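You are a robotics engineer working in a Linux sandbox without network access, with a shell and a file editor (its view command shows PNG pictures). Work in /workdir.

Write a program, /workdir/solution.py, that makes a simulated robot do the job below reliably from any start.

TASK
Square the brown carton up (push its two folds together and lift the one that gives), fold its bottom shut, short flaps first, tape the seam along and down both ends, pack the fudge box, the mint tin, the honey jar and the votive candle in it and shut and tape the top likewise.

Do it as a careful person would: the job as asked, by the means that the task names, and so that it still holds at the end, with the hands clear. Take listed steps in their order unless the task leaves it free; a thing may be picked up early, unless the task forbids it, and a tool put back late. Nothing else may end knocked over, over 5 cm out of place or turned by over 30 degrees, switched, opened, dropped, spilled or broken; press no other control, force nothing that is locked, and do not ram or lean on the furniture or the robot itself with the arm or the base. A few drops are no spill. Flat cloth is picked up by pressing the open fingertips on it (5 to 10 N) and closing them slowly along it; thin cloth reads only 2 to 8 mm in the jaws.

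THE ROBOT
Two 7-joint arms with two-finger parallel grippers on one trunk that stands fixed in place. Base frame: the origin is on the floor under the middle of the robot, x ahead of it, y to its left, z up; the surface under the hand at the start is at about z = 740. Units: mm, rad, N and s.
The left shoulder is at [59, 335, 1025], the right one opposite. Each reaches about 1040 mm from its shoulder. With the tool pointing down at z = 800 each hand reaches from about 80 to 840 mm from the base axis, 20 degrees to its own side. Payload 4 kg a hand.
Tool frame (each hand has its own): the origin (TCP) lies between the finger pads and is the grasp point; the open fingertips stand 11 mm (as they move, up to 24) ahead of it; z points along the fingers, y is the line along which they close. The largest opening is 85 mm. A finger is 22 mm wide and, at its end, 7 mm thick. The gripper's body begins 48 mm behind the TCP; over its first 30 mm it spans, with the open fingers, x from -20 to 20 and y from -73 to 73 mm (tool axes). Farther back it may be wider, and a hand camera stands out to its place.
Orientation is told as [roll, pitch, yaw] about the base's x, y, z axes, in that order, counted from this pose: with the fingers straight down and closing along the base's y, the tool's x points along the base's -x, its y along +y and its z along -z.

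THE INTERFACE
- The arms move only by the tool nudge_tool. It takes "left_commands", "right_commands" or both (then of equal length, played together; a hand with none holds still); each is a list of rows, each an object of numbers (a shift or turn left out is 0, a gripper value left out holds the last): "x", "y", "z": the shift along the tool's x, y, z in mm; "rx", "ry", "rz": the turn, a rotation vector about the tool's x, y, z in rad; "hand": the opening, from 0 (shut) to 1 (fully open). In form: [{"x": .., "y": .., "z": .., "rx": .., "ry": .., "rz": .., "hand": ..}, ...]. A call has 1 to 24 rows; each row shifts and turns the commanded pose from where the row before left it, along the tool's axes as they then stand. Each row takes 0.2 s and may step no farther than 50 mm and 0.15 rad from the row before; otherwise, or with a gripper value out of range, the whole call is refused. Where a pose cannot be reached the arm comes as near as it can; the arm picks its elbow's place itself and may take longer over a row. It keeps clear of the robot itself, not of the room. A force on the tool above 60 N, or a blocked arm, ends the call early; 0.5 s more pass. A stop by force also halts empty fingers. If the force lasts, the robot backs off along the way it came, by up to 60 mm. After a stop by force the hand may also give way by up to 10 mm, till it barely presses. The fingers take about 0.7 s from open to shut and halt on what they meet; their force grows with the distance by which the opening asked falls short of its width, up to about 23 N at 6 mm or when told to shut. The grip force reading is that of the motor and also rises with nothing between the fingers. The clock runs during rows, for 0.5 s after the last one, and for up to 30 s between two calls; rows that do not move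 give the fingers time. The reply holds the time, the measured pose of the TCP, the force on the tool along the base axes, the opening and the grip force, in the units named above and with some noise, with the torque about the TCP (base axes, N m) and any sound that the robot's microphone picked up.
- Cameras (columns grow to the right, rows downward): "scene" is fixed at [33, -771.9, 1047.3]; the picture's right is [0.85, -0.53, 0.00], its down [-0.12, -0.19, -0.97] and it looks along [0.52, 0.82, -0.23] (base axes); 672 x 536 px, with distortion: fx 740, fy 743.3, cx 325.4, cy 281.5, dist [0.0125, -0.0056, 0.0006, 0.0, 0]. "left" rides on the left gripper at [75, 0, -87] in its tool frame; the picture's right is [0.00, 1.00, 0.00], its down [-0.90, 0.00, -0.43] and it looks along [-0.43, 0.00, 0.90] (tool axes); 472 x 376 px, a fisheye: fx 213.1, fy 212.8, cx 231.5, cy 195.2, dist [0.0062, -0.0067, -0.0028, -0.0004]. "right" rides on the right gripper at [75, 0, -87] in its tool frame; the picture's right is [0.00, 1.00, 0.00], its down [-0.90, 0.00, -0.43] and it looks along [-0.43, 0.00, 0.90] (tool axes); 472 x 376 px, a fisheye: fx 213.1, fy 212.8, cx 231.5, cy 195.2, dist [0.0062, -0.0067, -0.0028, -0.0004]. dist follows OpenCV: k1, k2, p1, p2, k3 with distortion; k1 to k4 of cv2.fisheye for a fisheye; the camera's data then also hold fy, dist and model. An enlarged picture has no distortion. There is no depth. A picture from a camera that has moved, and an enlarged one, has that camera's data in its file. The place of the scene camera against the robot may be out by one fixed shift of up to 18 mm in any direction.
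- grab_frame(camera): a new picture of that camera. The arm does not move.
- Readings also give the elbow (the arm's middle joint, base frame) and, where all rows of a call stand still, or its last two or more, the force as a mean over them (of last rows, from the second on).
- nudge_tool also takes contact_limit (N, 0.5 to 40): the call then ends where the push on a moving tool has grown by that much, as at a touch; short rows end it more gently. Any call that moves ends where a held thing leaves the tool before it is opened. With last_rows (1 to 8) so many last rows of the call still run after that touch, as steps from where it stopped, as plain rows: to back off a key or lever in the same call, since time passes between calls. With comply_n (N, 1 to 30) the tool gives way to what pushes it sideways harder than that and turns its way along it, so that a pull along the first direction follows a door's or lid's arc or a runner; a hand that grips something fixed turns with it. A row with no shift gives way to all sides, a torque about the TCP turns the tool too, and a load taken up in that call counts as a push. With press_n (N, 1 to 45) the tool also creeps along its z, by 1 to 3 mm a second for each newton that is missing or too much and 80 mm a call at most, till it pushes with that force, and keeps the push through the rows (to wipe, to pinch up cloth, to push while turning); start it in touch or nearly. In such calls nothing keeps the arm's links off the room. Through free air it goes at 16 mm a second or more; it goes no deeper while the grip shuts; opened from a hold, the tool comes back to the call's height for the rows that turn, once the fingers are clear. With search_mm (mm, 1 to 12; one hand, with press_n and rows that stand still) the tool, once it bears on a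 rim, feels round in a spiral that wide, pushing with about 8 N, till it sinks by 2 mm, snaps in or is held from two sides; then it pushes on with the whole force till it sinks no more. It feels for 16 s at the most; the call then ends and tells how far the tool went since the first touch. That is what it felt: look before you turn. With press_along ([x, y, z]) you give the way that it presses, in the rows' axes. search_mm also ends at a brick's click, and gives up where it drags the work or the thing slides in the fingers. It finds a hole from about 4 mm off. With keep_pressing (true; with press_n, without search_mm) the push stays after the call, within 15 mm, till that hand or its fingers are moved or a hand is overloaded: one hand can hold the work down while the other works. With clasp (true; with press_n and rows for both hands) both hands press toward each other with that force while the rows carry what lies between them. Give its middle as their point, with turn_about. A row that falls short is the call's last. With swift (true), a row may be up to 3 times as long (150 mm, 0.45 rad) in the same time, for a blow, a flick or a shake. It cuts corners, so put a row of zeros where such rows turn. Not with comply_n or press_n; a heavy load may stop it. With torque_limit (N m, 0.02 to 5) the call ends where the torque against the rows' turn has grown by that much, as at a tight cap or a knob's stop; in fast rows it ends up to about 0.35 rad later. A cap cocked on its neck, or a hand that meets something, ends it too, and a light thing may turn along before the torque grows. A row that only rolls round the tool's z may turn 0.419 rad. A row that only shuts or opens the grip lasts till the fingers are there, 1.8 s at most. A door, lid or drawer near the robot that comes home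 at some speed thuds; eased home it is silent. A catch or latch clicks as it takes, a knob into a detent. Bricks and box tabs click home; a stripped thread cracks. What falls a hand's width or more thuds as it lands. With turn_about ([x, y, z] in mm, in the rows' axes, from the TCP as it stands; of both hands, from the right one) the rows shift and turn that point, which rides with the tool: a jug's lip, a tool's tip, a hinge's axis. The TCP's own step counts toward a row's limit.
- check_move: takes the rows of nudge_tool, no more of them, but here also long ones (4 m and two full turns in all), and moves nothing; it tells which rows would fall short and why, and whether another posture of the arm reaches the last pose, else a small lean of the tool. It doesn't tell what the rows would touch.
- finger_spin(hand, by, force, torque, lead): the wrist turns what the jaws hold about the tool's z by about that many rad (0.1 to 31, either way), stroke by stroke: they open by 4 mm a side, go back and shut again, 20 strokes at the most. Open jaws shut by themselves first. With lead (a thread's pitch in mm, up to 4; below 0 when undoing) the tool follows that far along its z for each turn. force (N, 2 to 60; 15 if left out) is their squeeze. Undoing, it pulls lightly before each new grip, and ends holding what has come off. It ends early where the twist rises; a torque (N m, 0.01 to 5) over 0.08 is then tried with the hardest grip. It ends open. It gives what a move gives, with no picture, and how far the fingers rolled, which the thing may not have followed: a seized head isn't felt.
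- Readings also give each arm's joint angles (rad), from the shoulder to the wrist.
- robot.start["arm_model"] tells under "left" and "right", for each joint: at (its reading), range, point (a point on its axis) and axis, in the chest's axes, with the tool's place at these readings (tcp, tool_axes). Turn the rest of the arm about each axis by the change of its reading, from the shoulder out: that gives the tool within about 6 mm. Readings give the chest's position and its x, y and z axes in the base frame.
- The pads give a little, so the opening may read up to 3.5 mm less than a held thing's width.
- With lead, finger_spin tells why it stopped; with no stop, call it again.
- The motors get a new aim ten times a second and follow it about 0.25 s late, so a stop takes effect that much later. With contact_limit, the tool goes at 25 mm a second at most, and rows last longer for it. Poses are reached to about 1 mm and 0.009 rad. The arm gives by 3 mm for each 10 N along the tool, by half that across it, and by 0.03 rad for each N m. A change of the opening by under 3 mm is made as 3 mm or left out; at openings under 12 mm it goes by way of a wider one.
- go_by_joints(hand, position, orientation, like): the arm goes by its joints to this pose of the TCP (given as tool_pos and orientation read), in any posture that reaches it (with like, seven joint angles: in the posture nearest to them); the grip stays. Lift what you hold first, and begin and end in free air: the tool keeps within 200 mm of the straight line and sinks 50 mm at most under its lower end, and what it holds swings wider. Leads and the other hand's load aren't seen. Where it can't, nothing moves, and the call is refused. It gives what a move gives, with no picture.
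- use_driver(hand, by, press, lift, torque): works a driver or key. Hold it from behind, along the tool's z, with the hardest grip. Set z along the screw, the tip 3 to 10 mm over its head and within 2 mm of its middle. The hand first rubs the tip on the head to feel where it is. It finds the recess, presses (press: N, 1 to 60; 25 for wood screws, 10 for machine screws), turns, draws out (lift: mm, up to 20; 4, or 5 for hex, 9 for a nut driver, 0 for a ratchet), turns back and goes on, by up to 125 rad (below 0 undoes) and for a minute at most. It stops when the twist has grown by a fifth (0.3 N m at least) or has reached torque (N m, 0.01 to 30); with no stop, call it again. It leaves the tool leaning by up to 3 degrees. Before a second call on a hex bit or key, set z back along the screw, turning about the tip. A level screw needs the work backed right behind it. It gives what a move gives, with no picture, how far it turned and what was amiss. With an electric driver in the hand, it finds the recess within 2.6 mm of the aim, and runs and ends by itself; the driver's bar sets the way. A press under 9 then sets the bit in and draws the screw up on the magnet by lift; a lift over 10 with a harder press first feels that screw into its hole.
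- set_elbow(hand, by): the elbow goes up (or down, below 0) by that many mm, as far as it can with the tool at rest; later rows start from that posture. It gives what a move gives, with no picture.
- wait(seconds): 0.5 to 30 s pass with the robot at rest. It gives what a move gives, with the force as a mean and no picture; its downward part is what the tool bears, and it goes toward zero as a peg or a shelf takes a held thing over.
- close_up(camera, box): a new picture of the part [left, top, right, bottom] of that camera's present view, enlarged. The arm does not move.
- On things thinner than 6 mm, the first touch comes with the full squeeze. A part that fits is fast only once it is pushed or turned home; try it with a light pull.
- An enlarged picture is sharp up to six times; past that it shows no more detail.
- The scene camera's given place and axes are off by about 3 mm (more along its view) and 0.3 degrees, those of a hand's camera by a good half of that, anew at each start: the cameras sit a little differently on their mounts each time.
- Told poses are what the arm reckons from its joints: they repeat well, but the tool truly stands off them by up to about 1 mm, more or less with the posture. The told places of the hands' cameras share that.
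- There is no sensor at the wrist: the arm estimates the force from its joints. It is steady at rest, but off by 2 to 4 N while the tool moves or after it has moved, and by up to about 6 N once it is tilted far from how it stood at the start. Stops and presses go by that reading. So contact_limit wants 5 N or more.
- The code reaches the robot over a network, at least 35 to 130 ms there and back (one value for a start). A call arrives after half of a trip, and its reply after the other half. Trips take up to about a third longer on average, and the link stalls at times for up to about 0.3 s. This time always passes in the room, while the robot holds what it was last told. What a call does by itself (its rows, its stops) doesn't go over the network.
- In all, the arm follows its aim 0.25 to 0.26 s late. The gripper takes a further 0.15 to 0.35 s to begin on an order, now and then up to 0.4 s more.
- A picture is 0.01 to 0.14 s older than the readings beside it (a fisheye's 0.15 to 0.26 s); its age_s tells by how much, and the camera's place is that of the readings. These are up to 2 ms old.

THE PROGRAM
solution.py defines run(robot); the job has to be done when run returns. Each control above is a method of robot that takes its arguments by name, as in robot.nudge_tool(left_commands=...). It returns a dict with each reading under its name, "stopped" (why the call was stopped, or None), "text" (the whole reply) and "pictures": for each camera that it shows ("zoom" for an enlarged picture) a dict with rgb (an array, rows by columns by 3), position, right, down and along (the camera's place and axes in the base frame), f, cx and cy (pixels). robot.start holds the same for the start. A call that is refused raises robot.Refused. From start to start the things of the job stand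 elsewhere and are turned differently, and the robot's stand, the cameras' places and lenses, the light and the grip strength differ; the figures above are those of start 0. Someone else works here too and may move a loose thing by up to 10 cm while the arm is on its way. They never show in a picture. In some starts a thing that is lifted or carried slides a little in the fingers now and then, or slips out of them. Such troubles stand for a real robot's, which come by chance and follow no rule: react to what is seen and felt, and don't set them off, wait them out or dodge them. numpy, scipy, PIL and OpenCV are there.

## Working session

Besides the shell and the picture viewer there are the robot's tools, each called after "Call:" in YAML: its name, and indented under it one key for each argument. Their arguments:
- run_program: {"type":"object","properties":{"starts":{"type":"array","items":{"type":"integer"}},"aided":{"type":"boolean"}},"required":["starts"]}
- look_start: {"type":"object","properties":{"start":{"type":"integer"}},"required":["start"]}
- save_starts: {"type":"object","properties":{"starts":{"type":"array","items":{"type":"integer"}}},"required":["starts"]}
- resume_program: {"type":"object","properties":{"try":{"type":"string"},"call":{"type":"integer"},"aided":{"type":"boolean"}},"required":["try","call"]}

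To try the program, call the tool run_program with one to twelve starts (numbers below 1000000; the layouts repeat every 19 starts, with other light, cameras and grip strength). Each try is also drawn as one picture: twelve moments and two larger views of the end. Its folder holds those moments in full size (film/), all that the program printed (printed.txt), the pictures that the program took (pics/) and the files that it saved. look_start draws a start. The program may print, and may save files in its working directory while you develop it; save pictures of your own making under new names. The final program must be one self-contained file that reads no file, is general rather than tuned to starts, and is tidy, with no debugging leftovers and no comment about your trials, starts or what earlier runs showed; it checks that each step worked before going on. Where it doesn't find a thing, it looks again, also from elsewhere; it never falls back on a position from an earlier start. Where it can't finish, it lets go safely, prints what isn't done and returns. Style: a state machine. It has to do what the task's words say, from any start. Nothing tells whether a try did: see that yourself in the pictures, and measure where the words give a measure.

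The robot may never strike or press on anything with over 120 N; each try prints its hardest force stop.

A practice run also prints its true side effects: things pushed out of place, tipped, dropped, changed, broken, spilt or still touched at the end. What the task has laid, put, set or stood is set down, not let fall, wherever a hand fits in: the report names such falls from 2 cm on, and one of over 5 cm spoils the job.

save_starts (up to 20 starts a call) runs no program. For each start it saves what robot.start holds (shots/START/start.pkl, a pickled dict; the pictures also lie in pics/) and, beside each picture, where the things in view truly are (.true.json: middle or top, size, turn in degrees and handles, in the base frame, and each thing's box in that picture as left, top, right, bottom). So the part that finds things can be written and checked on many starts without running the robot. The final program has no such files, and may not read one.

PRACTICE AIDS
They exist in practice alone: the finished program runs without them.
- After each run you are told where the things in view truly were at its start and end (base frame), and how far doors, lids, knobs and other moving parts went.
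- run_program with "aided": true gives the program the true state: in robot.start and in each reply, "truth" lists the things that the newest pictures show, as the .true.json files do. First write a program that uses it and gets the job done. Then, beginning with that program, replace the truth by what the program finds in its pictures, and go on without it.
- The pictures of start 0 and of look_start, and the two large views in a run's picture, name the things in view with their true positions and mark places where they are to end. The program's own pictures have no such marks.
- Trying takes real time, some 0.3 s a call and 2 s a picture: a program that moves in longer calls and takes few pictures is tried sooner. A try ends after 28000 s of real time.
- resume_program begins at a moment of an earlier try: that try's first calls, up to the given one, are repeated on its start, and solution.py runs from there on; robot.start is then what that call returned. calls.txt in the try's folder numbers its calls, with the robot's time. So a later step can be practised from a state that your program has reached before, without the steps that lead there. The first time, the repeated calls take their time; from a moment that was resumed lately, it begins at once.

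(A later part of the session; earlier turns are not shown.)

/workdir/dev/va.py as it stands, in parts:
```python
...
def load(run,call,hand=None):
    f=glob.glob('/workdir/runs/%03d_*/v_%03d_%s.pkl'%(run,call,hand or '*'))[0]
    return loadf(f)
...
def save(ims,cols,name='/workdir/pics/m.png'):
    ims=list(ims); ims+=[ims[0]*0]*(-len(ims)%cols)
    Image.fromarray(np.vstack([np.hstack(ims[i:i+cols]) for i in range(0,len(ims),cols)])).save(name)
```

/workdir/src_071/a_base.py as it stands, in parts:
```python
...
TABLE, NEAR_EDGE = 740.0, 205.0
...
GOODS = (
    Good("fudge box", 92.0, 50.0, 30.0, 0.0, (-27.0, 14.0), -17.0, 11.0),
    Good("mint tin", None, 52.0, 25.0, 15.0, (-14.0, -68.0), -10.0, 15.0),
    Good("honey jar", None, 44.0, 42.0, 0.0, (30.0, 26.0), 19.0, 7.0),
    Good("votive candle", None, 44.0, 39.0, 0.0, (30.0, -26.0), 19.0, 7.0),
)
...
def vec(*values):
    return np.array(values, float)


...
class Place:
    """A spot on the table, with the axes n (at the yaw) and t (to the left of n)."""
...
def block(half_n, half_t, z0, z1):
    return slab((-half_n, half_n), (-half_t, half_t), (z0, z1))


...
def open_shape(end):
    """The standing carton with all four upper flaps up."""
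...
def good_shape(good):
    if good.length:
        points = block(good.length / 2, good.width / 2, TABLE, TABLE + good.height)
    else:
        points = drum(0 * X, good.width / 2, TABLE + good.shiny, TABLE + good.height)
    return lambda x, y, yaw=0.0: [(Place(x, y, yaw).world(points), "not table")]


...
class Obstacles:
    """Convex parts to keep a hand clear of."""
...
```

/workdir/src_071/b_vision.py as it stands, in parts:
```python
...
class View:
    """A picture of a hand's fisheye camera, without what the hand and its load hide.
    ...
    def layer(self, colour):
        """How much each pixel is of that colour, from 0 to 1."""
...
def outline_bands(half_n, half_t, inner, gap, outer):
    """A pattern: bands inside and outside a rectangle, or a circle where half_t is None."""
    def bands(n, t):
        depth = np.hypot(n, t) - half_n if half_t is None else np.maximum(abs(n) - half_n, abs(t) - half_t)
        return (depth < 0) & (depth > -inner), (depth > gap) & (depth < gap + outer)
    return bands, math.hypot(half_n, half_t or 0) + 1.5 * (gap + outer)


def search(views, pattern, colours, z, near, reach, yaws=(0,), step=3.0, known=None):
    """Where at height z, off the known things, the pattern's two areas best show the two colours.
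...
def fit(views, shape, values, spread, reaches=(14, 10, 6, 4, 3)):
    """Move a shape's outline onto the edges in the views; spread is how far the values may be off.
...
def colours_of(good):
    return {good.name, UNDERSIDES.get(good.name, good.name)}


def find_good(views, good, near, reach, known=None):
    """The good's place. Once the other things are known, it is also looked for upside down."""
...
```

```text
truly, at the start (base frame, mm): brown carton middle [445.0, -203.0, 742.0], turned -88.0 degrees; fudge box middle [530.0, 53.0, 755.0], turned -156.0 degrees; brown carton inside top [401.0, -205.0, 818.0], turned -88.0 degrees; mint tin middle [419.0, 113.0, 752.0], turned 61.0 degrees; honey jar middle [504.0, 241.0, 761.0], turned -96.0 degrees; votive candle middle [416.0, -24.0, 759.0], turned 36.0 degrees; brown carton back wall middle [451.0, -353.0, 751.0], turned to 178.0 degrees (shut 90.0, open 0.0); brown carton back top flap middle [540.0, -349.0, 751.0], turned to 0.0 degrees (shut 90.0, open 0.0); brown carton left wall middle [444.0, -168.0, 748.0], turned to 2.0 degrees (shut 90.0, open 0.0); brown carton right wall middle [452.0, -388.0, 744.0], turned to 2.0 degrees (shut 90.0, open 0.0); brown carton back bottom flap middle [362.0, -356.0, 751.0], turned to 0.0 degrees (shut 90.0, open 0.0); brown carton front top flap middle [534.0, -200.0, 742.0], turned to 0.0 degrees (shut 90.0, open 0.0); brown carton left top flap middle [529.0, -165.0, 748.0], turned to 0.0 degrees (shut 90.0, open 0.0); brown carton right top flap middle [537.0, -385.0, 744.0], turned to -0.0 degrees (shut 90.0, open 0.0); leaflet middle [706.0, -240.0, 873.0], turned -90.0 degrees; brown carton front bottom flap middle [356.0, -207.0, 742.0], turned to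 0.0 degrees (shut 90.0, open 0.0)
truly, at the end (base frame, mm): brown carton middle [517.0, -225.0, 792.0], turned -90.0 degrees; green tape gun middle [471.0, -575.0, 769.0], turned 0.0 degrees; brown carton right top flap middle [439.0, -302.0, 839.0], turned to 90.6 degrees (shut 90.0, open 0.0); brown carton right wall middle [440.0, -340.0, 792.0], turned to 87.5 degrees (shut 90.0, open 0.0); brown carton left top flap middle [442.0, -154.0, 838.0], turned to 91.5 degrees (shut 90.0, open 0.0); brown carton left wall middle [441.0, -116.0, 792.0], turned to 87.5 degrees (shut 90.0, open 0.0); brown carton back top flap middle [402.0, -231.0, 843.0], turned to 90.2 degrees (shut 90.0, open 0.0); brown carton front top flap middle [479.0, -225.0, 843.0], turned to 90.3 degrees (shut 90.0, open 0.0)
truly, parts that move: brown carton back wall turns from 90 (shut) to 0 (open) degrees: 178 at the start, 45 to 178 on the way, 92.5 at the end; brown carton back top flap turns from 90 (shut) to 0 (open) degrees: 0 at the start, 0 to 90.4 on the way, 90.2 at the end; brown carton left wall turns from 90 (shut) to 0 (open) degrees: 2 at the start, 2 to 135 on the way, 87.5 at the end; brown carton right wall turns from 90 (shut) to 0 (open) degrees: 2 at the start, 2 to 135 on the way, 87.5 at the end; brown carton back bottom flap turns from 90 (shut) to 0 (open) degrees: 0 at the start, 0 to 90.4 on the way, 90 at the end; brown carton front top flap turns from 90 (shut) to 0 (open) degrees: 0 at the start, 0 to 90.3 on the way, 90.3 at the end; brown carton left top flap turns from 90 (shut) to 0 (open) degrees: 0 at the start, 0 to 152.1 on the way, 91.5 at the end; brown carton right top flap turns from 90 (shut) to 0 (open) degrees: -0 at the start, -0 to 150.5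 on the way, 90.6 at the end
tape (bottom): the tape gun slipped out of the right hand
spot_gun (bottom): the tape gun does not lie where it did
flip_gun (bottom): the tape gun slipped out of the right hand
tape (bottom): the tape gun slipped out of the right hand
spot_gun (bottom): the tape gun does not lie where it did
pack (top): the honey jar has been moved
The carton is packed and taped.

start 93: the program ran to its end; ended at 637 s after 351 calls; force stops 0; side effects: none; picture: runs/072_start93/film.png
truly, at the start (base frame, mm): brown carton middle [444.0, -214.0, 742.0], turned -93.0 degrees; fudge box middle [352.0, 119.0, 755.0], turned -146.0 degrees; brown carton inside top [400.0, -211.0, 818.0], turned -93.0 degrees; mint tin middle [416.0, -1.0, 752.0], turned -93.0 degrees; honey jar middle [381.0, 242.0, 761.0], turned 90.0 degrees; votive candle middle [523.0, 44.0, 759.0], turned 50.0 degrees; brown carton back wall middle [435.0, -364.0, 751.0], turned to 178.0 degrees (shut 90.0, open 0.0); brown carton back top flap middle [524.0, -369.0, 751.0], turned to 0.0 degrees (shut 90.0, open 0.0); brown carton back bottom flap middle [347.0, -358.0, 751.0], turned to 0.0 degrees (shut 90.0, open 0.0); brown carton left wall middle [446.0, -179.0, 748.0], turned to 2.0 degrees (shut 90.0, open 0.0); brown carton front top flap middle [533.0, -219.0, 742.0], turned to 0.0 degrees (shut 90.0, open 0.0); brown carton left top flap middle [531.0, -184.0, 748.0], turned to 0.0 degrees (shut 90.0, open 0.0); brown carton front bottom flap middle [356.0, -209.0, 742.0], turned to 0.0 degrees (shut 90.0, open 0.0); brown carton left bottom flap middle [362.0, -174.0, 748.0], turned to 0.0 degrees (shut 90.0, open 0.0); green tape gun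 middle [446.0, -563.0, 769.0], turned 19.0 degrees; leaflet middle [766.0, -133.0, 873.0], turned -71.0 degrees
truly, at the end (base frame, mm): brown carton middle [517.0, -207.0, 792.0], turned -91.0 degrees; fudge box middle [410.0, -193.0, 761.0], turned 88.0 degrees; brown carton inside top [440.0, -206.0, 748.0], turned -91.0 degrees; mint tin middle [416.0, -1.0, 752.0], turned -93.0 degrees; honey jar middle [381.0, 242.0, 761.0], turned 90.0 degrees; votive candle middle [523.0, 44.0, 759.0], turned 50.0 degrees; brown carton left top flap middle [441.0, -98.0, 877.0], turned to 0.0 degrees (shut 90.0, open 0.0); brown carton left wall middle [441.0, -98.0, 792.0], turned to 87.5 degrees (shut 90.0, open 0.0); brown carton back top flap middle [364.0, -212.0, 881.0], turned to 1.0 degrees (shut 90.0, open 0.0); brown carton front top flap middle [517.0, -207.0, 881.0], turned to 0.2 degrees (shut 90.0, open 0.0); brown carton left bottom flap middle [442.0, -136.0, 746.0], turned to 89.9 degrees (shut 90.0, open 0.0); brown carton back wall middle [363.0, -212.0, 792.0], turned to 92.5 degrees (shut 90.0, open 0.0); brown carton back bottom flap middle [401.0, -212.0, 742.0], turned to 90.2 degrees (shut 90.0, open 0.0); brown carton front bottom flap middle [479.0, -207.0, 742.0], turned to 90.2 degrees (shut 90.0, open 0.0); brown carton right top flap middle [439.0, -321.0, 877.0], turned to 0.2 degrees (shut 90.0, open 0.0); green tape gun middle [449.0, -566.0, 769.0], turned 19.0 degrees
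truly, parts that move: brown carton back wall turns from 90 (shut) to 0 (open) degrees: 178 at the start, 45 to 178 on the way, 92.5 at the end; brown carton back top flap turns from 90 (shut) to 0 (open) degrees: 0 at the start, 0 to 1.9 on the way, 1 at the end; brown carton back bottom flap turns from 90 (shut) to 0 (open) degrees: 0 at the start, 0 to 90.4 on the way, 90.2 at the end; brown carton left wall turns from 90 (shut) to 0 (open) degrees: 2 at the start, 2 to 135 on the way, 87.5 at the end; brown carton front top flap turns from 90 (shut) to 0 (open) degrees: 0 at the start, 0 to 1 on the way, 0.2 at the end; brown carton left top flap turns from 90 (shut) to 0 (open) degrees: 0 at the start, 0 to 0 on the way, 0 at the end; brown carton front bottom flap turns from 90 (shut) to 0 (open) degrees: 0 at the start, 0 to 90.4 on the way, 90.2 at the end; brown carton left bottom flap turns from 90 (shut) to 0 (open) degrees: 0 at the start, 0 to 151.1 on the way, 89.9 at the end
tape (bottom): the tape gun slipped out of the right hand
spot_gun (bottom): the tape gun does not lie where it did
pack (top): the mint tin is not where it was
pack (top): the mint tin is not where it was
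pack (top): the mint tin is not where it was
pack (top): the mint tin is not where it was
pack (top): the mint tin is not where it was
pack (top): the mint tin is not where it was
pack (top): the mint tin is not where it was
pack (top): the mint tin is not where it was
pack (top): the mint tin is not where it was
Not done: pack the mint tin, pack the honey jar, pack the votive candle, fold the top shut, tape the top

start 94: the program ran to its end; ended at 663 s after 362 calls; force stops 0; side effects: none; picture: runs/072_start94/film.png
truly, at the start (base frame, mm): brown carton middle [426.0, -175.0, 742.0], turned -100.0 degrees; fudge box middle [563.0, 183.0, 755.0], turned -95.0 degrees; brown carton inside top [382.0, -167.0, 818.0], turned -100.0 degrees; mint tin middle [288.0, 199.0, 752.0], turned -7.0 degrees; honey jar middle [516.0, 86.0, 761.0], turned 23.0 degrees; votive candle middle [509.0, -9.0, 759.0], turned 11.0 degrees; brown carton back top flap middle [488.0, -338.0, 751.0], turned to 0.0 degrees (shut 90.0, open 0.0); brown carton back wall middle [400.0, -323.0, 751.0], turned to 178.0 degrees (shut 90.0, open 0.0); brown carton right top flap middle [478.0, -372.0, 744.0], turned to -0.0 degrees (shut 90.0, open 0.0); brown carton front top flap middle [513.0, -190.0, 742.0], turned to 0.0 degrees (shut 90.0, open 0.0); brown carton right wall middle [394.0, -357.0, 744.0], turned to 2.0 degrees (shut 90.0, open 0.0); brown carton left top flap middle [515.0, -155.0, 748.0], turned to 0.0 degrees (shut 90.0, open 0.0); brown carton left wall middle [432.0, -140.0, 748.0], turned to 2.0 degrees (shut 90.0, open 0.0); brown carton back bottom flap middle [313.0, -308.0, 751.0], turned to 0.0 degrees (shut 90.0, open 0.0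); brown carton right bottom flap middle [311.0, -343.0, 744.0], turned to -0.0 degrees (shut 90.0, open 0.0); brown carton front bottom flap middle [338.0, -160.0, 742.0], turned to 0.0 degrees (shut 90.0, open 0.0)
truly, at the end (base frame, mm): brown carton middle [523.0, -213.0, 792.0], turned -88.0 degrees; green tape gun middle [395.0, -538.0, 769.0], turned 11.0 degrees; brown carton left top flap middle [445.0, -145.0, 839.0], turned to 90.3 degrees (shut 90.0, open 0.0); brown carton right top flap middle [447.0, -292.0, 839.0], turned to 90.6 degrees (shut 90.0, open 0.0); brown carton left wall middle [442.0, -107.0, 792.0], turned to 87.5 degrees (shut 90.0, open 0.0); brown carton right wall middle [450.0, -330.0, 792.0], turned to 87.5 degrees (shut 90.0, open 0.0); brown carton back top flap middle [407.0, -223.0, 843.0], turned to 90.2 degrees (shut 90.0, open 0.0); brown carton front top flap middle [484.0, -214.0, 843.0], turned to 90.3 degrees (shut 90.0, open 0.0)
truly, parts that move: brown carton back top flap turns from 90 (shut) to 0 (open) degrees: 0 at the start, 0 to 90.4 on the way, 90.2 at the end; brown carton back wall turns from 90 (shut) to 0 (open) degrees: 178 at the start, 45 to 178 on the way, 92.5 at the end; brown carton right top flap turns from 90 (shut) to 0 (open) degrees: -0 at the start, -0 to 150.6 on the way, 90.6 at the end; brown carton front top flap turns from 90 (shut) to 0 (open) degrees: 0 at the start, -1 to 90.4 on the way, 90.3 at the end; brown carton right wall turns from 90 (shut) to 0 (open) degrees: 2 at the start, 2 to 135 on the way, 87.5 at the end; brown carton left top flap turns from 90 (shut) to 0 (open) degrees: 0 at the start, 0 to 149.8 on the way, 90.3 at the end; brown carton left wall turns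 from 90 (shut) to 0 (open) degrees: 2 at the start, 2 to 135 on the way, 87.5 at the end; brown carton back bottom flap turns from 90 (shut) to 0 (open) degrees: 0 at the start, 0 to 90.4 on the way, 90 at the end
The carton is packed and taped.

start 95: the program ran to its end; ended at 692 s after 363 calls; force stops 0; side effects: none; picture: runs/072_start95/film.png
truly, at the start (base frame, mm): brown carton middle [431.0, -118.0, 742.0], turned -86.0 degrees; fudge box middle [534.0, 71.0, 755.0], turned -25.0 degrees; brown carton inside top [386.0, -121.0, 818.0], turned -86.0 degrees; mint tin middle [408.0, 101.0, 752.0], turned 139.0 degrees; honey jar middle [459.0, 184.0, 761.0], turned -97.0 degrees; votive candle middle [539.0, 175.0, 759.0], turned -90.0 degrees; brown carton right top flap middle [529.0, -296.0, 744.0], turned to -0.0 degrees (shut 90.0, open 0.0); brown carton back top flap middle [530.0, -261.0, 751.0], turned to 0.0 degrees (shut 90.0, open 0.0); green tape gun middle [527.0, -513.0, 769.0], turned 36.0 degrees; brown carton right wall middle [444.0, -303.0, 744.0], turned to 2.0 degrees (shut 90.0, open 0.0); brown carton back wall middle [442.0, -268.0, 751.0], turned to 178.0 degrees (shut 90.0, open 0.0); brown carton right bottom flap middle [360.0, -309.0, 744.0], turned to -0.0 degrees (shut 90.0, open 0.0); brown carton back bottom flap middle [353.0, -274.0, 751.0], turned to 0.0 degrees (shut 90.0, open 0.0); brown carton front top flap middle [519.0, -112.0, 742.0], turned to 0.0 degrees (shut 90.0, open 0.0); brown carton left top flap middle [513.0, -77.0, 748.0], turned to 0.0 degrees (shut 90.0, open 0.0); brown carton left wall middle [428.0, -83.0, 748.0], turned to 2.0 degrees (shut 90.0, open 0.0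)
truly, at the end (base frame, mm): brown carton middle [515.0, -191.0, 792.0], turned -88.0 degrees; green tape gun middle [535.0, -508.0, 769.0], turned 35.0 degrees; brown carton left top flap middle [437.0, -124.0, 838.0], turned to 92.0 degrees (shut 90.0, open 0.0); brown carton right top flap middle [440.0, -271.0, 839.0], turned to 90.7 degrees (shut 90.0, open 0.0); brown carton left wall middle [434.0, -86.0, 792.0], turned to 87.5 degrees (shut 90.0, open 0.0); brown carton right wall middle [443.0, -309.0, 792.0], turned to 87.5 degrees (shut 90.0, open 0.0); brown carton back top flap middle [400.0, -202.0, 843.0], turned to 90.2 degrees (shut 90.0, open 0.0); brown carton front top flap middle [477.0, -193.0, 843.0], turned to 90.4 degrees (shut 90.0, open 0.0)
truly, parts that move: brown carton right top flap turns from 90 (shut) to 0 (open) degrees: -0 at the start, -0 to 150.5 on the way, 90.7 at the end; brown carton back top flap turns from 90 (shut) to 0 (open) degrees: 0 at the start, 0 to 90.4 on the way, 90.2 at the end; brown carton right wall turns from 90 (shut) to 0 (open) degrees: 2 at the start, 2 to 135 on the way, 87.5 at the end; brown carton back wall turns from 90 (shut) to 0 (open) degrees: 178 at the start, 45 to 178 on the way, 92.5 at the end; brown carton right bottom flap turns from 90 (shut) to 0 (open) degrees: -0 at the start, -0 to 154.6 on the way, 89.7 at the end; brown carton back bottom flap turns from 90 (shut) to 0 (open) degrees: 0 at the start, 0 to 90.4 on the way, 90 at the end; brown carton front top flap turns from 90 (shut) to 0 (open) degrees: 0 at the start, 0 to 90.4 on the way, 90.4 at the end; brown carton left top flap turns from 90 (shut) to 0 (open) degrees: 0 at the start, 0 to 153 on the way, 92 at the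 end
The carton is packed and taped.

start 96: the program ran to its end; ended at 939 s after 577 calls; force stops 0; side effects: favor gun on the floor; picture: runs/072_start96/film.png
truly, at the start (base frame, mm): brown carton middle [387.0, -66.0, 742.0], turned -114.0 degrees; fudge box middle [497.0, 124.0, 755.0], turned 94.0 degrees; brown carton inside top [347.0, -48.0, 818.0], turned -114.0 degrees; mint tin middle [487.0, 235.0, 752.0], turned 107.0 degrees; honey jar middle [610.0, 76.0, 761.0], turned 104.0 degrees; votive candle middle [394.0, 161.0, 759.0], turned -100.0 degrees; brown carton back top flap middle [408.0, -239.0, 751.0], turned to 0.0 degrees (shut 90.0, open 0.0); brown carton front top flap middle [468.0, -103.0, 742.0], turned to 0.0 degrees (shut 90.0, open 0.0); brown carton left top flap middle [479.0, -69.0, 748.0], turned to 0.0 degrees (shut 90.0, open 0.0); leaflet middle [761.0, -134.0, 873.0], turned -90.0 degrees; brown carton back wall middle [326.0, -203.0, 751.0], turned to 178.0 degrees (shut 90.0, open 0.0); brown carton left wall middle [402.0, -34.0, 748.0], turned to 2.0 degrees (shut 90.0, open 0.0); brown carton back bottom flap middle [245.0, -167.0, 751.0], turned to 0.0 degrees (shut 90.0, open 0.0); brown carton left bottom flap middle [324.0, 0.0, 748.0], turned to 0.0 degrees (shut 90.0, open 0.0); brown carton front bottom flap middle [306.0, -30.0, 742.0], turned to 0.0 degrees (shut 90.0, open 0.0); green tape gun middle [423.0, -517.0, 769.0], turned 9.0 degrees
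truly, at the end (base frame, mm): brown carton middle [518.0, -190.0, 792.0], turned -88.0 degrees; fudge box middle [407.0, -185.0, 761.0], turned 93.0 degrees; brown carton inside top [441.0, -193.0, 748.0], turned -88.0 degrees; mint tin middle [430.0, -266.0, 760.0], turned -129.0 degrees; brown carton left top flap middle [440.0, -123.0, 838.0], turned to 92.1 degrees (shut 90.0, open 0.0); brown carton back top flap middle [395.0, -202.0, 867.0], turned to 51.3 degrees (shut 90.0, open 0.0); brown carton front top flap middle [488.0, -192.0, 867.0], turned to 50.8 degrees (shut 90.0, open 0.0); brown carton left wall middle [437.0, -85.0, 792.0], turned to 87.5 degrees (shut 90.0, open 0.0); brown carton right top flap middle [443.0, -270.0, 839.0], turned to 90.6 degrees (shut 90.0, open 0.0); brown carton back wall middle [365.0, -203.0, 792.0], turned to 92.5 degrees (shut 90.0, open 0.0); brown carton left bottom flap middle [440.0, -123.0, 745.0], turned to 89.8 degrees (shut 90.0, open 0.0); brown carton right wall middle [446.0, -308.0, 792.0], turned to 87.5 degrees (shut 90.0, open 0.0); brown carton back bottom flap middle [403.0, -201.0, 742.0], turned to 90.0 degrees (shut 90.0, open 0.0); brown carton front bottom flap middle [480.0, -192.0, 742.0], turned to 90.1 degrees (shut 90.0, open 0.0); brown carton right bottom flap middle [443.0, -270.0, 745.0], turned to 89.8 degrees (shut 90.0, open 0.0)
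truly, parts that move: brown carton back top flap turns from 90 (shut) to 0 (open) degrees: 0 at the start, 0 to 90.3 on the way, 51.3 at the end; brown carton front top flap turns from 90 (shut) to 0 (open) degrees: 0 at the start, 0 to 89.8 on the way, 50.8 at the end; brown carton left top flap turns from 90 (shut) to 0 (open) degrees: 0 at the start, 0 to 152.9 on the way, 92.1 at the end; brown carton back wall turns from 90 (shut) to 0 (open) degrees: 178 at the start, 45 to 178 on the way, 92.5 at the end; brown carton left wall turns from 90 (shut) to 0 (open) degrees: 2 at the start, 2 to 135 on the way, 87.5 at the end; brown carton back bottom flap turns from 90 (shut) to 0 (open) degrees: 0 at the start, 0 to 90.4 on the way, 90 at the end; brown carton left bottom flap turns from 90 (shut) to 0 (open) degrees: 0 at the start, 0 to 152.9 on the way, 89.8 at the end; brown carton front bottom flap turns from 90 (shut) to 0 (open) degrees: 0 at the start, 0 to 90.4 on the way, 90.1 at the end
tape (top): the tape gun slipped out of the right hand
spot_gun (top): the tape gun does not lie where it did
flip_gun (top): right hand out of reach, approached as far as the arm can: row 2 (row 2: joint 6 at its end (1 is at the shoulder); short by 11.0 mm and 0.0 rad)
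spot_gun (top): the tape gun does not lie where it did
seek_gun (top): the tape gun is not found
seek_gun (top): the tape gun is not found
seek_gun (top): the tape gun is not found
seek_gun (top): the tape gun is not found
seek_gun (top): the tape gun is not found
seek_gun (top): the tape gun is not found
seek_gun (top): the tape gun is not found
seek_gun (top): the tape gun is not found
seek_gun (top): the tape gun is not found
Not done: tape the top

start 97: the program ran to its end; ended at 676 s after 364 calls; force stops 0; side effects: none; picture: runs/072_start97/film.png
truly, at the start (base frame, mm): brown carton middle [543.0, -250.0, 742.0], turned -78.0 degrees; fudge box middle [636.0, 8.0, 755.0], turned -19.0 degrees; brown carton inside top [499.0, -259.0, 818.0], turned -78.0 degrees; mint tin middle [429.0, 150.0, 752.0], turned -139.0 degrees; honey jar middle [517.0, -81.0, 761.0], turned -180.0 degrees; votive candle middle [418.0, -17.0, 759.0], turned 120.0 degrees; brown carton back wall middle [574.0, -397.0, 751.0], turned to 178.0 degrees (shut 90.0, open 0.0); brown carton back bottom flap middle [487.0, -415.0, 751.0], turned to 0.0 degrees (shut 90.0, open 0.0); brown carton right bottom flap middle [498.0, -449.0, 744.0], turned to -0.0 degrees (shut 90.0, open 0.0); brown carton back top flap middle [661.0, -378.0, 751.0], turned to 0.0 degrees (shut 90.0, open 0.0); green tape gun middle [466.0, -649.0, 769.0], turned -3.0 degrees; brown carton front bottom flap middle [456.0, -269.0, 742.0], turned to 0.0 degrees (shut 90.0, open 0.0); brown carton left wall middle [536.0, -216.0, 748.0], turned to 2.0 degrees (shut 90.0, open 0.0); brown carton left bottom flap middle [453.0, -233.0, 748.0], turned to 0.0 degrees (shut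 90.0, open 0.0); leaflet middle [796.0, -278.0, 873.0], turned -77.0 degrees; brown carton front top flap middle [630.0, -232.0, 742.0], turned to 0.0 degrees (shut 90.0, open 0.0)
truly, at the end (base frame, mm): brown carton middle [507.0, -276.0, 792.0], turned -90.0 degrees; green tape gun middle [469.0, -653.0, 769.0], turned -3.0 degrees; brown carton right top flap middle [429.0, -353.0, 839.0], turned to 90.6 degrees (shut 90.0, open 0.0); brown carton right wall middle [431.0, -391.0, 792.0], turned to 87.5 degrees (shut 90.0, open 0.0); brown carton left top flap middle [432.0, -206.0, 838.0], turned to 92.2 degrees (shut 90.0, open 0.0); brown carton left wall middle [430.0, -167.0, 792.0], turned to 87.5 degrees (shut 90.0, open 0.0); brown carton back top flap middle [392.0, -282.0, 843.0], turned to 90.2 degrees (shut 90.0, open 0.0); brown carton front top flap middle [469.0, -276.0, 843.0], turned to 90.4 degrees (shut 90.0, open 0.0); brown carton back wall middle [354.0, -282.0, 792.0], turned to 92.5 degrees (shut 90.0, open 0.0)
truly, parts that move: brown carton back wall turns from 90 (shut) to 0 (open) degrees: 178 at the start, 45 to 178 on the way, 92.5 at the end; brown carton back bottom flap turns from 90 (shut) to 0 (open) degrees: 0 at the start, 0 to 90.4 on the way, 90 at the end; brown carton right bottom flap turns from 90 (shut) to 0 (open) degrees: -0 at the start, -0 to 152.8 on the way, 89.7 at the end; brown carton back top flap turns from 90 (shut) to 0 (open) degrees: 0 at the start, 0 to 90.4 on the way, 90.2 at the end; brown carton front bottom flap turns from 90 (shut) to 0 (open) degrees: 0 at the start, 0 to 90.4 on the way, 90 at the end; brown carton left wall turns from 90 (shut) to 0 (open) degrees: 2 at the start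, 2 to 135 on the way, 87.5 at the end; brown carton left bottom flap turns from 90 (shut) to 0 (open) degrees: 0 at the start, 0 to 152.5 on the way, 89.7 at the end; brown carton front top flap turns from 90 (shut) to 0 (open) degrees: 0 at the start, 0 to 90.4 on the way, 90.4 at the end
The carton is packed and taped.
```

```bash
cd /workdir; ls runs/072_start93 ; ls runs/072_start93/pics | tail -60 | tr '\n' ' '; sed -n '1,3p' runs/072_start93/calls.txt | cut -c1-200; cat dev/va.py; cat dev/vv.py
```

```text
calls.txt
film
film.png
pics
printed.txt
solution.py
258_right.json 258_right.png 261_right.json 261_right.png 264_right.json 264_right.png 271_right.json 271_right.png 279_right.json 279_right.png 285_left.json 285_left.png 292_left.json 292_left.png 293_right.json 293_right.png 298_left.json 298_left.png 306_left.json 306_left.png 307_right.json 307_right.png 312_left.json 312_left.png 320_left.json 320_left.png 321_right.json 321_right.png 326_left.json 326_left.png 333_left.json 333_left.png 334_right.json 334_right.png 340_left.json 340_left.png 347_left.json 347_left.png 348_right.json 348_right.png 353_left.json 353_left.png 361_left.json 361_left.png 362_right.json 362_right.png 367_left.json 367_left.png 374_left.json 374_left.png 375_right.json 375_right.png 381_left.json 381_left.png 388_left.json 388_left.png 389_right.json 389_right.png 394_left.json 394_left.png 1 6.8 s nudge_tool
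2 8.0 s wait
3 8.1 s grab_frame
# offline helpers: load saved views
import sys,pickle,glob
exec(open('/workdir/src/a_base.py').read()+open('/workdir/src/b_vision.py').read())
from PIL import Image
np.set_printoptions(precision=2,suppress=True,linewidth=200)
def load(run,call,hand=None):
    f=glob.glob('/workdir/runs/%03d_*/v_%03d_%s.pkl'%(run,call,hand or '*'))[0]
    return loadf(f)
def loadf(f):
    pic,tab,p,R,o,both,T=pickle.load(open(f,'rb')); v=View(pic,tab,p,R,o); v.both,v.T,v.pose,v.opening=both,T,(p,R),o
    return v
def draw(view,parts=(),scale=2,pts=()):
    im=(view.picture['rgb']*(0.5+0.5*view.layers['seen'][...,None])).astype(np.uint8); im=cv2.resize(im,None,fx=scale,fy=scale,interpolation=cv2.INTER_CUBIC)
    for ps in parts:
        for (P,_),(a,b,s,n) in zip(ps,silhouette(view,ps)):
            for u,v in view.project(P[a]*(1-s)+P[b]*s): cv2.circle(im,(int((u+.5)*scale),int((v+.5)*scale)),0,(255,0,255),1)
    for P in pts:
        for u,v in view.project(P): cv2.circle(im,(int((u+.5)*scale),int((v+.5)*scale)),0,(0,255,255),1)
    return im
def save(ims,cols,name='/workdir/pics/m.png'):
    ims=list(ims); ims+=[ims[0]*0]*(-len(ims)%cols)
    Image.fromarray(np.vstack([np.hstack(ims[i:i+cols]) for i in range(0,len(ims),cols)])).save(name)
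import sys,pickle,glob,cv2,numpy as np
# vv.py run start call[l|r] ... [crop=N] -> pics/m.png
r,k=sys.argv[1:3]; d=glob.glob('/workdir/runs/%03d_start%s'%(int(r),k))[0]
ims=[]; crop=None
for a in sys.argv[3:]:
    if a.startswith('crop='): crop=int(a[5:])
for a in sys.argv[3:]:
    if a.startswith('crop='): continue
    h={'l':'left','r':'right'}.get(a[-1],'*'); n=int(a.rstrip('lr'))
    fs=sorted(glob.glob(d+'/v_*_%s.pkl'%h),key=lambda f:abs(int(f.split('v_')[-1][:3])-n))
    p=pickle.load(open(fs[0],'rb')); im=p[0]['rgb']
    if crop: im=im[195-crop-20:195+crop-20,232-crop:232+crop]; im=cv2.resize(im,(420,420),interpolation=cv2.INTER_CUBIC)
    else: im=im[:,30:-30]
    im=im.copy(); cv2.putText(im,fs[0].split('/')[-1][2:-4],(5,15),0,0.5,(255,255,0),1); ims.append(im)
while len(ims)%3 and len(ims)>3: ims.append(0*ims[0])
cv2.imwrite('/workdir/pics/m.png',np.vstack([np.hstack(ims[i:i+3]) for i in range(0,len(ims),3)])[...,::-1])
```

View /workdir/runs/072_start96/film.png

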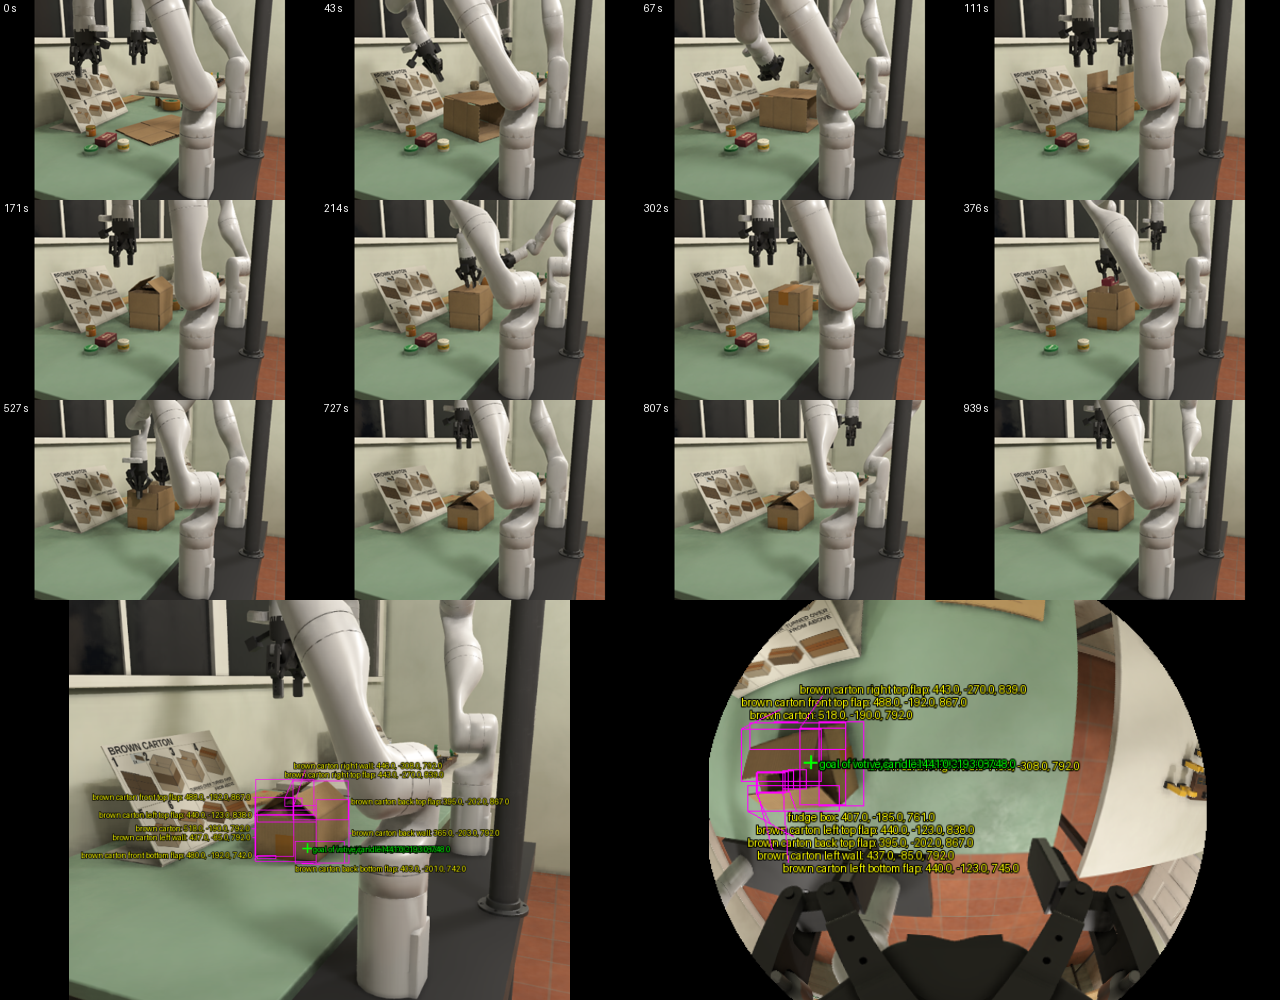

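```bash
cd /workdir; ls runs/072_start96/pics/*.png | xargs -n1 basename | tr '\n' ' '; echo; ls runs/072_start93/pics/*.png | xargs -n1 basename | tr '\n' ' '; echo; sed -n '300,400p' runs/072_start96/calls.txt | tr '\n' ';' | cut -c1-3500; ls runs/072_start96/film; cat runs/072_start93/pics/285_left.json
```

```text
000_left.png 000_right.png 000_scene.png 004_left.png 005_right.png 009_left.png 010_right.png 013_left.png 014_right.png 028_right.png 032_left.png 033_right.png 042_right.png 053_left.png 054_right.png 063_right.png 067_left.png 068_right.png 077_right.png 081_left.png 082_right.png 097_right.png 101_right.png 106_right.png 109_right.png 123_left.png 127_left.png 180_right.png 182_right.png 185_left.png 186_right.png 189_right.png 200_left.png 201_right.png 212_right.png 218_left.png 221_left.png 224_left.png 230_left.png 239_left.png 245_left.png 248_left.png 251_left.png 257_left.png 266_left.png 271_left.png 274_left.png 277_left.png 284_left.png 293_left.png 298_left.png 301_left.png 304_left.png 310_left.png 319_left.png 322_right.png 325_left.png 326_right.png 334_right.png 337_left.png 338_right.png 346_right.png 349_right.png 353_right.png 357_right.png 369_right.png 376_left.png 377_right.png 380_right.png 403_right.png 410_left.png 411_right.png 414_left.png 415_right.png 418_left.png 419_right.png 422_left.png 423_right.png 427_left.png 428_right.png 435_left.png 436_right.png 439_left.png 440_right.png 443_left.png 444_right.png 447_left.png 448_right.png 451_left.png 452_right.png 460_left.png 461_right.png 464_left.png 465_right.png 468_left.png 469_right.png 472_left.png 473_right.png 476_left.png 477_right.png 484_left.png 485_right.png 489_left.png 490_right.png 493_left.png 494_right.png 497_left.png 498_right.png 501_left.png 502_right.png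 509_left.png 510_right.png 513_left.png 514_right.png 517_left.png 518_right.png 522_left.png 523_right.png 526_left.png 527_right.png 534_left.png 535_right.png 538_left.png 539_right.png 542_left.png 543_right.png 546_left.png 547_right.png 550_left.png 551_right.png 558_left.png 559_right.png 563_left.png 564_right.png 567_left.png 568_right.png 571_left.png 572_right.png 575_left.png 576_right.png 583_left.png 584_right.png 587_left.png 588_right.png 591_left.png 592_right.png 595_left.png 596_right.png 600_left.png 601_right.png 608_left.png 609_right.png 612_left.png 613_right.png 616_left.png 617_right.png 620_left.png 621_right.png 624_left.png 625_right.png 
000_left.png 000_right.png 000_scene.png 004_left.png 005_right.png 009_left.png 010_right.png 013_left.png 014_right.png 028_right.png 032_left.png 033_right.png 042_right.png 053_left.png 054_right.png 063_right.png 067_left.png 068_right.png 078_right.png 082_left.png 083_right.png 099_right.png 103_right.png 108_right.png 111_right.png 131_right.png 139_left.png 140_right.png 143_right.png 147_right.png 151_right.png 155_right.png 168_left.png 172_left.png 221_right.png 223_right.png 226_left.png 227_right.png 231_right.png 240_left.png 241_right.png 252_right.png 258_right.png 261_right.png 264_right.png 271_right.png 279_right.png 285_left.png 292_left.png 293_right.png 298_left.png 306_left.png 307_right.png 312_left.png 320_left.png 321_right.png 326_left.png 333_left.png 334_right.png 340_left.png 347_left.png 348_right.png 353_left.png 361_left.png 362_right.png 367_left.png 374_left.png 375_right.png 381_left.png 388_left.png 389_right.png 394_left.png 
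300 565.6 s nudge_tool;301 570.6 s nudge_tool;302 571.6 s wait;303 571.7 s grab_frame;304 577.1 s nudge_tool;305 578.1 s wait;306 578.2 s grab_frame;307 579.4 s nudge_tool;308 584.4 s nudge_tool;309 585.4 s wait;310 585.5 s grab_frame;311 588.1 s nudge_tool;312 589.1 s wait;313 589.2 s grab_frame;314 590.8 s nudge_tool;315 591.8 s wait;316 594.5 s nudge_tool;317 596.2 s nudge_tool;318 597.3 s wait;319 598.3 s wait;320 599.3 s nudge_tool;321 600.2 s nudge_tool;322 601.2 s nudge_tool;323 602.8 s nudge_tool;324 603.8 s wait;325 603.9 s grab_frame;326 605.4 s wait;327 606.3 s nudge_tool;328 607.5 s nudge_tool;329 608.4 s nudge_tool;330 613.2 s nudge_tool;331 614.2 s wait;332 614.3 s grab_frame;333 614.4 s grab_frame;334 617.2 s nudge_tool;335 618.2 s wait;336 618.3 s grab_frame;337 621.3 s nudge_tool;338 624.6 s nudge_tool;339 626.5 s nudge_tool;340 627.5 s wait;341 631.9 s nudge_tool;342 634.0 s nudge_tool;343 635.0 s wait;344 636.0 s nudge_tool;345 636.9 s nudge_tool;346 637.9 s nudge_tool;347 639.8 s nudge_tool;348 645.1 s nudge_tool;349 646.3 s nudge_tool;350 651.6 s nudge_tool;351 652.8 s nudge_tool;352 655.1 s nudge_tool;353 656.1 s wait;354 658.1 s nudge_tool;355 659.6 s nudge_tool;356 660.7 s wait;357 660.8 s grab_frame;358 662.0 s wait;359 662.9 s nudge_tool;360 664.1 s nudge_tool;361 665.0 s nudge_tool;362 669.8 s nudge_tool;363 670.9 s wait;364 670.9 s grab_frame;365 671.0 s grab_frame;366 673.7 s nudge_tool;367 674.8 s wait;368 674.8 s grab_frame;369 674.9 s grab_frame;370 678.0 s nudge_tool;371 679.0 s wait;372 679.1 s grab_frame;373 679.2 s grab_frame;374 683.9 s nudge_tool;375 684.9 s wait;376 685.0 s grab_frame;377 685.0 s grab_frame;378 688.8 s nudge_tool;379 689.8 s wait;380 689.9 s grab_frame;381 689.9 s grab_frame;382 692.4 s wait;383 694.1 s nudge_tool;384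 695.8 s nudge_tool;385 696.8 s nudge_tool;386 699.6 s nudge_tool;387 700.6 s wait;388 700.7 s grab_frame;389 700.7 s grab_frame;390 704.2 s nudge_tool;391 705.3 s wait;392 705.3 s grab_frame;393 705.4 s grab_frame;394 709.1 s nudge_tool;395 710.2 s wait;396 710.2 s grab_frame;397 710.3 s grab_frame;398 715.1 s nudge_tool;399 716.1 s wait;400 716.2 s grab_frame;
00_0s.png
01_43s.png
02_67s.png
03_111s.png
04_171s.png
05_214s.png
06_302s.png
07_376s.png
08_527s.png
09_727s.png
10_807s.png
11_939s.png
{"position": [508.4, -23.7, 933.9], "right": [-0.2574, -0.9663, 0.0024], "down": [-0.7403, 0.1988, 0.6423], "along": [-0.6211, 0.1636, -0.7665], "f": 213.1, "cx": 231.5, "cy": 195.2, "fy": 212.8, "dist": [0.0062, -0.0067, -0.0028, -0.0004], "model": "fisheye", "age_s": 0.184}
```

```bash
cd /workdir/dev; cat > pp.py <<'EOF'
import sys,glob,cv2,numpy as np
# pp.py run start name... (pics of a run) -> pics/m.png
r,k=sys.argv[1:3]; d=glob.glob('/workdir/runs/%03d_start%s'%(int(r),k))[0]; ims=[]
for a in sys.argv[3:]:
    f=glob.glob(d+'/pics/%03d_%s*.png'%(int(a.rstrip('lr')),a[-1] if a[-1] in 'lr' else ''))[0]
    im=cv2.imread(f)[:,30:-30].copy(); cv2.putText(im,f.split('/')[-1][:-4],(5,15),0,0.5,(0,255,255),1); ims.append(im)
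while len(ims)%3 and len(ims)>3: ims.append(0*ims[0])
cv2.imwrite('/workdir/pics/m.png',np.vstack([np.hstack(ims[i:i+3]) for i in range(0,len(ims),3)]))
EOF
python3 pp.py 72 96 357 369 377 380 403 411; cp ../pics/m.png ../pics/m2.png; python3 pp.py 72 93 285 292 298
```

```text
(no output)
```

View /workdir/pics/m2.png

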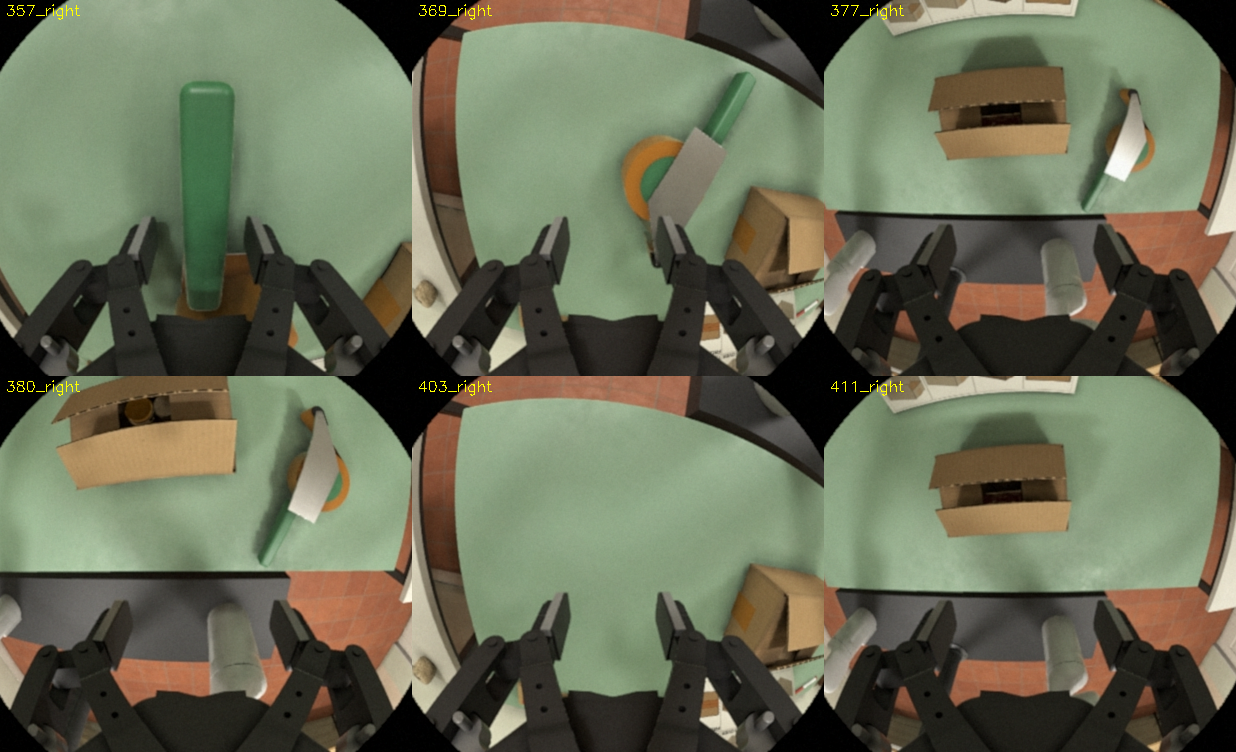

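View /workdir/pics/m.png

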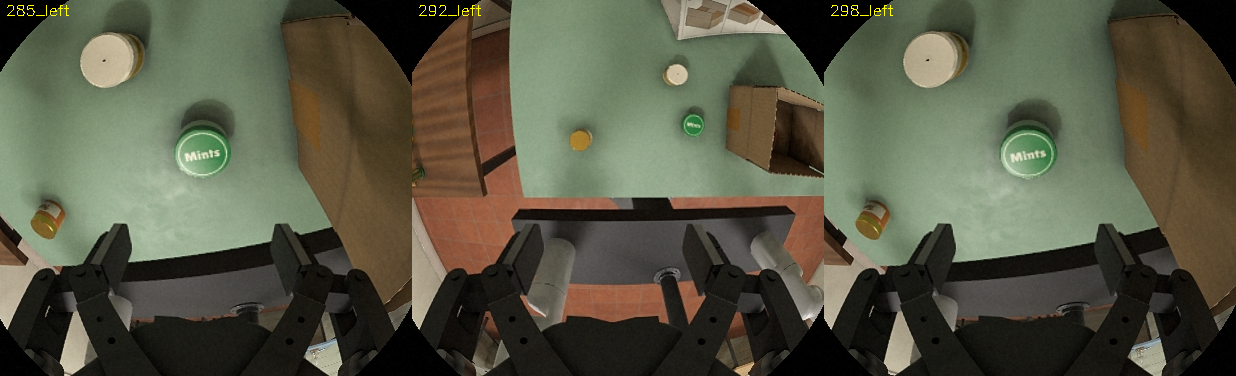

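```bash
cd /workdir/dev; cat >> va.py <<'EOF'
import json
TOOLCAM=np.array([[0,1,0],[-0.9026,0,-0.4305],[-0.4305,0,0.9026]])
def loadp(run,start,n,hand,opening=85,ref='first',loaded=False):
    d=glob.glob('/workdir/runs/%03d_start%s'%(run,start))[0]
    p=json.load(open(d+'/pics/%03d_%s.json'%(n,hand))); p['rgb']=np.array(Image.open(d+'/pics/%03d_%s.png'%(n,hand)).convert('RGB'))
    R=np.column_stack([p['right'],p['down'],p['along']])@TOOLCAM; pos=np.array(p['position'])-R@vec(75,0,-87)
    if isinstance(ref,str): ref=loadp(run,start,0,hand,85,None).reference
    v=View(p,ref,pos,R,opening,loaded); v.pose=(pos,R); return v
EOF
cat > t93.py <<'EOF'
from va import *
v=loadp(72,93,285,'left'); g=GOODS[1]; near=Place(416,-1)
print(v.reference)
for c in colours_of(g):
    s,p,_=search([v],outline_bands(26,None,60,5,12),(c,'table'),TABLE+25,near.foot,170); print(c,s,p.values)
r=fit([v],good_shape(g),near.values,(30,30,15)); print(r)
ims=[cv2.resize(v.picture['rgb'][90:230,160:300],None,fx=3,fy=3)]
for c in('mint tin','table'): ims.append(cv2.resize((np.repeat(v.layer(c)[90:230,160:300,None],3,2)*255).astype(np.uint8),None,fx=3,fy=3))
save(ims,3)
for (x,y) in((232,135),(232,168),(215,158),(248,148),(200,185),(232,190),(270,150),(232,110),(180,195)): print(x,y,v.ratios[y,x])
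EOF
python3 t93.py
```

```text
[-0.14  0.22  5.02]
bare tin 0.8258461356163025 (524.0, 47.0, 0.0)
mint tin 0.5537370443344116 (422.0, -4.0, 0.0)
Fit(values=array([417.32,  -0.22,  -0.62]), support=0.7377049180327869, doubt=array([ 0.58,  0.51, 11.21]))
232 135 [-0.28  0.21 -0.05]
232 168 [-0.13  0.08  0.13]
215 158 [ 0.06 -0.06  0.32]
248 148 [-0.43  0.3  -0.12]
200 185 [ 0.05 -0.07  0.19]
232 190 [ 0.04 -0.05  0.11]
270 150 [ 0.02 -0.01 -0.14]
232 110 [ 0.03  0.05 -0.8 ]
180 195 [ 0.03 -0.06  0.18]
```

View /workdir/pics/m.png

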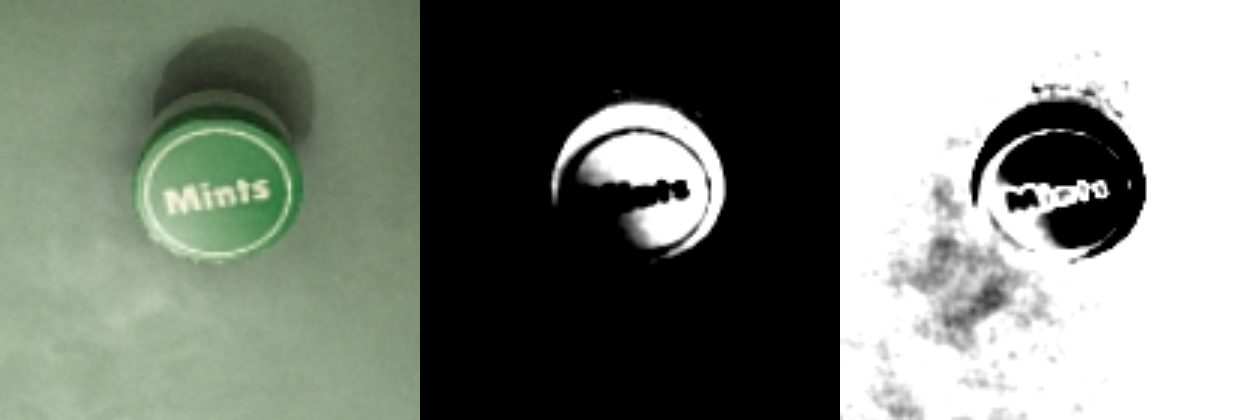

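```bash
cd /workdir/dev; cat > t93.py <<'EOF'
from va import *
fresh=[loadp(72,93,4,'left'),loadp(72,93,5,'right')]
G={g.name:find_good(fresh,g,Place(470,-214+250),380) for g in GOODS}
for k,p in G.items(): print(k,p and p.values)
g=GOODS[1]
parts=[(block(2000, 2000, 0, TABLE - 30), "table")]+open_shape('top')(440,-206,0)
for o in GOODS[2:]: parts+=good_shape(o)(*G[o.name].values)
known=Obstacles(parts)
for n in (285,298):
  v=loadp(72,93,n,'left'); near=G[g.name]
  for c in colours_of(g):
    s,p,_=search([v],outline_bands(26,None,60,5,12),(c,'table'),TABLE+25,near.foot,170,known=known); print(c,s,p.values)
    print(fit([v],good_shape(g),p.values,(30,30,15)))
  print(find_good([v],g,near,170,known))
EOF
python3 t93.py
```

```text
fudge box (352.94001507508256, 120.97890752457751, 33.97551440832129)
mint tin (418.5438391595456, 0.3106789986495319, -0.6688742345720802)
honey jar (382.7429122975194, 242.84367215324784, -0.16920979255167712)
votive candle (523.5212669268674, 45.00690051124731, -1.5251378276469185)
mint tin 0.5562637448310852 (421.5438391595456, -2.6893210013504683, 0.0)
Fit(values=array([417.36,  -0.18,  -0.97]), support=0.7540983606557377, doubt=array([ 0.59,  0.51, 11.24]))
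bare tin 0.5744466781616211 (385.5438391595456, 42.31067899864953, 0.0)
Fit(values=array([401.75,  46.65,   1.95]), support=0.0, doubt=array([30., 30., 15.]))
None
mint tin 0.5403104424476624 (424.5438391595456, -5.689321001350468, 0.0)
Fit(values=array([418.49,  -1.03,  -3.93]), support=0.6885245901639344, doubt=array([ 0.79,  0.52, 11.75]))
bare tin 0.5670795440673828 (388.5438391595456, 42.31067899864953, 0.0)
Fit(values=array([402.4 ,  44.56,  -2.3 ]), support=0.0, doubt=array([30., 30., 15.]))
None
```

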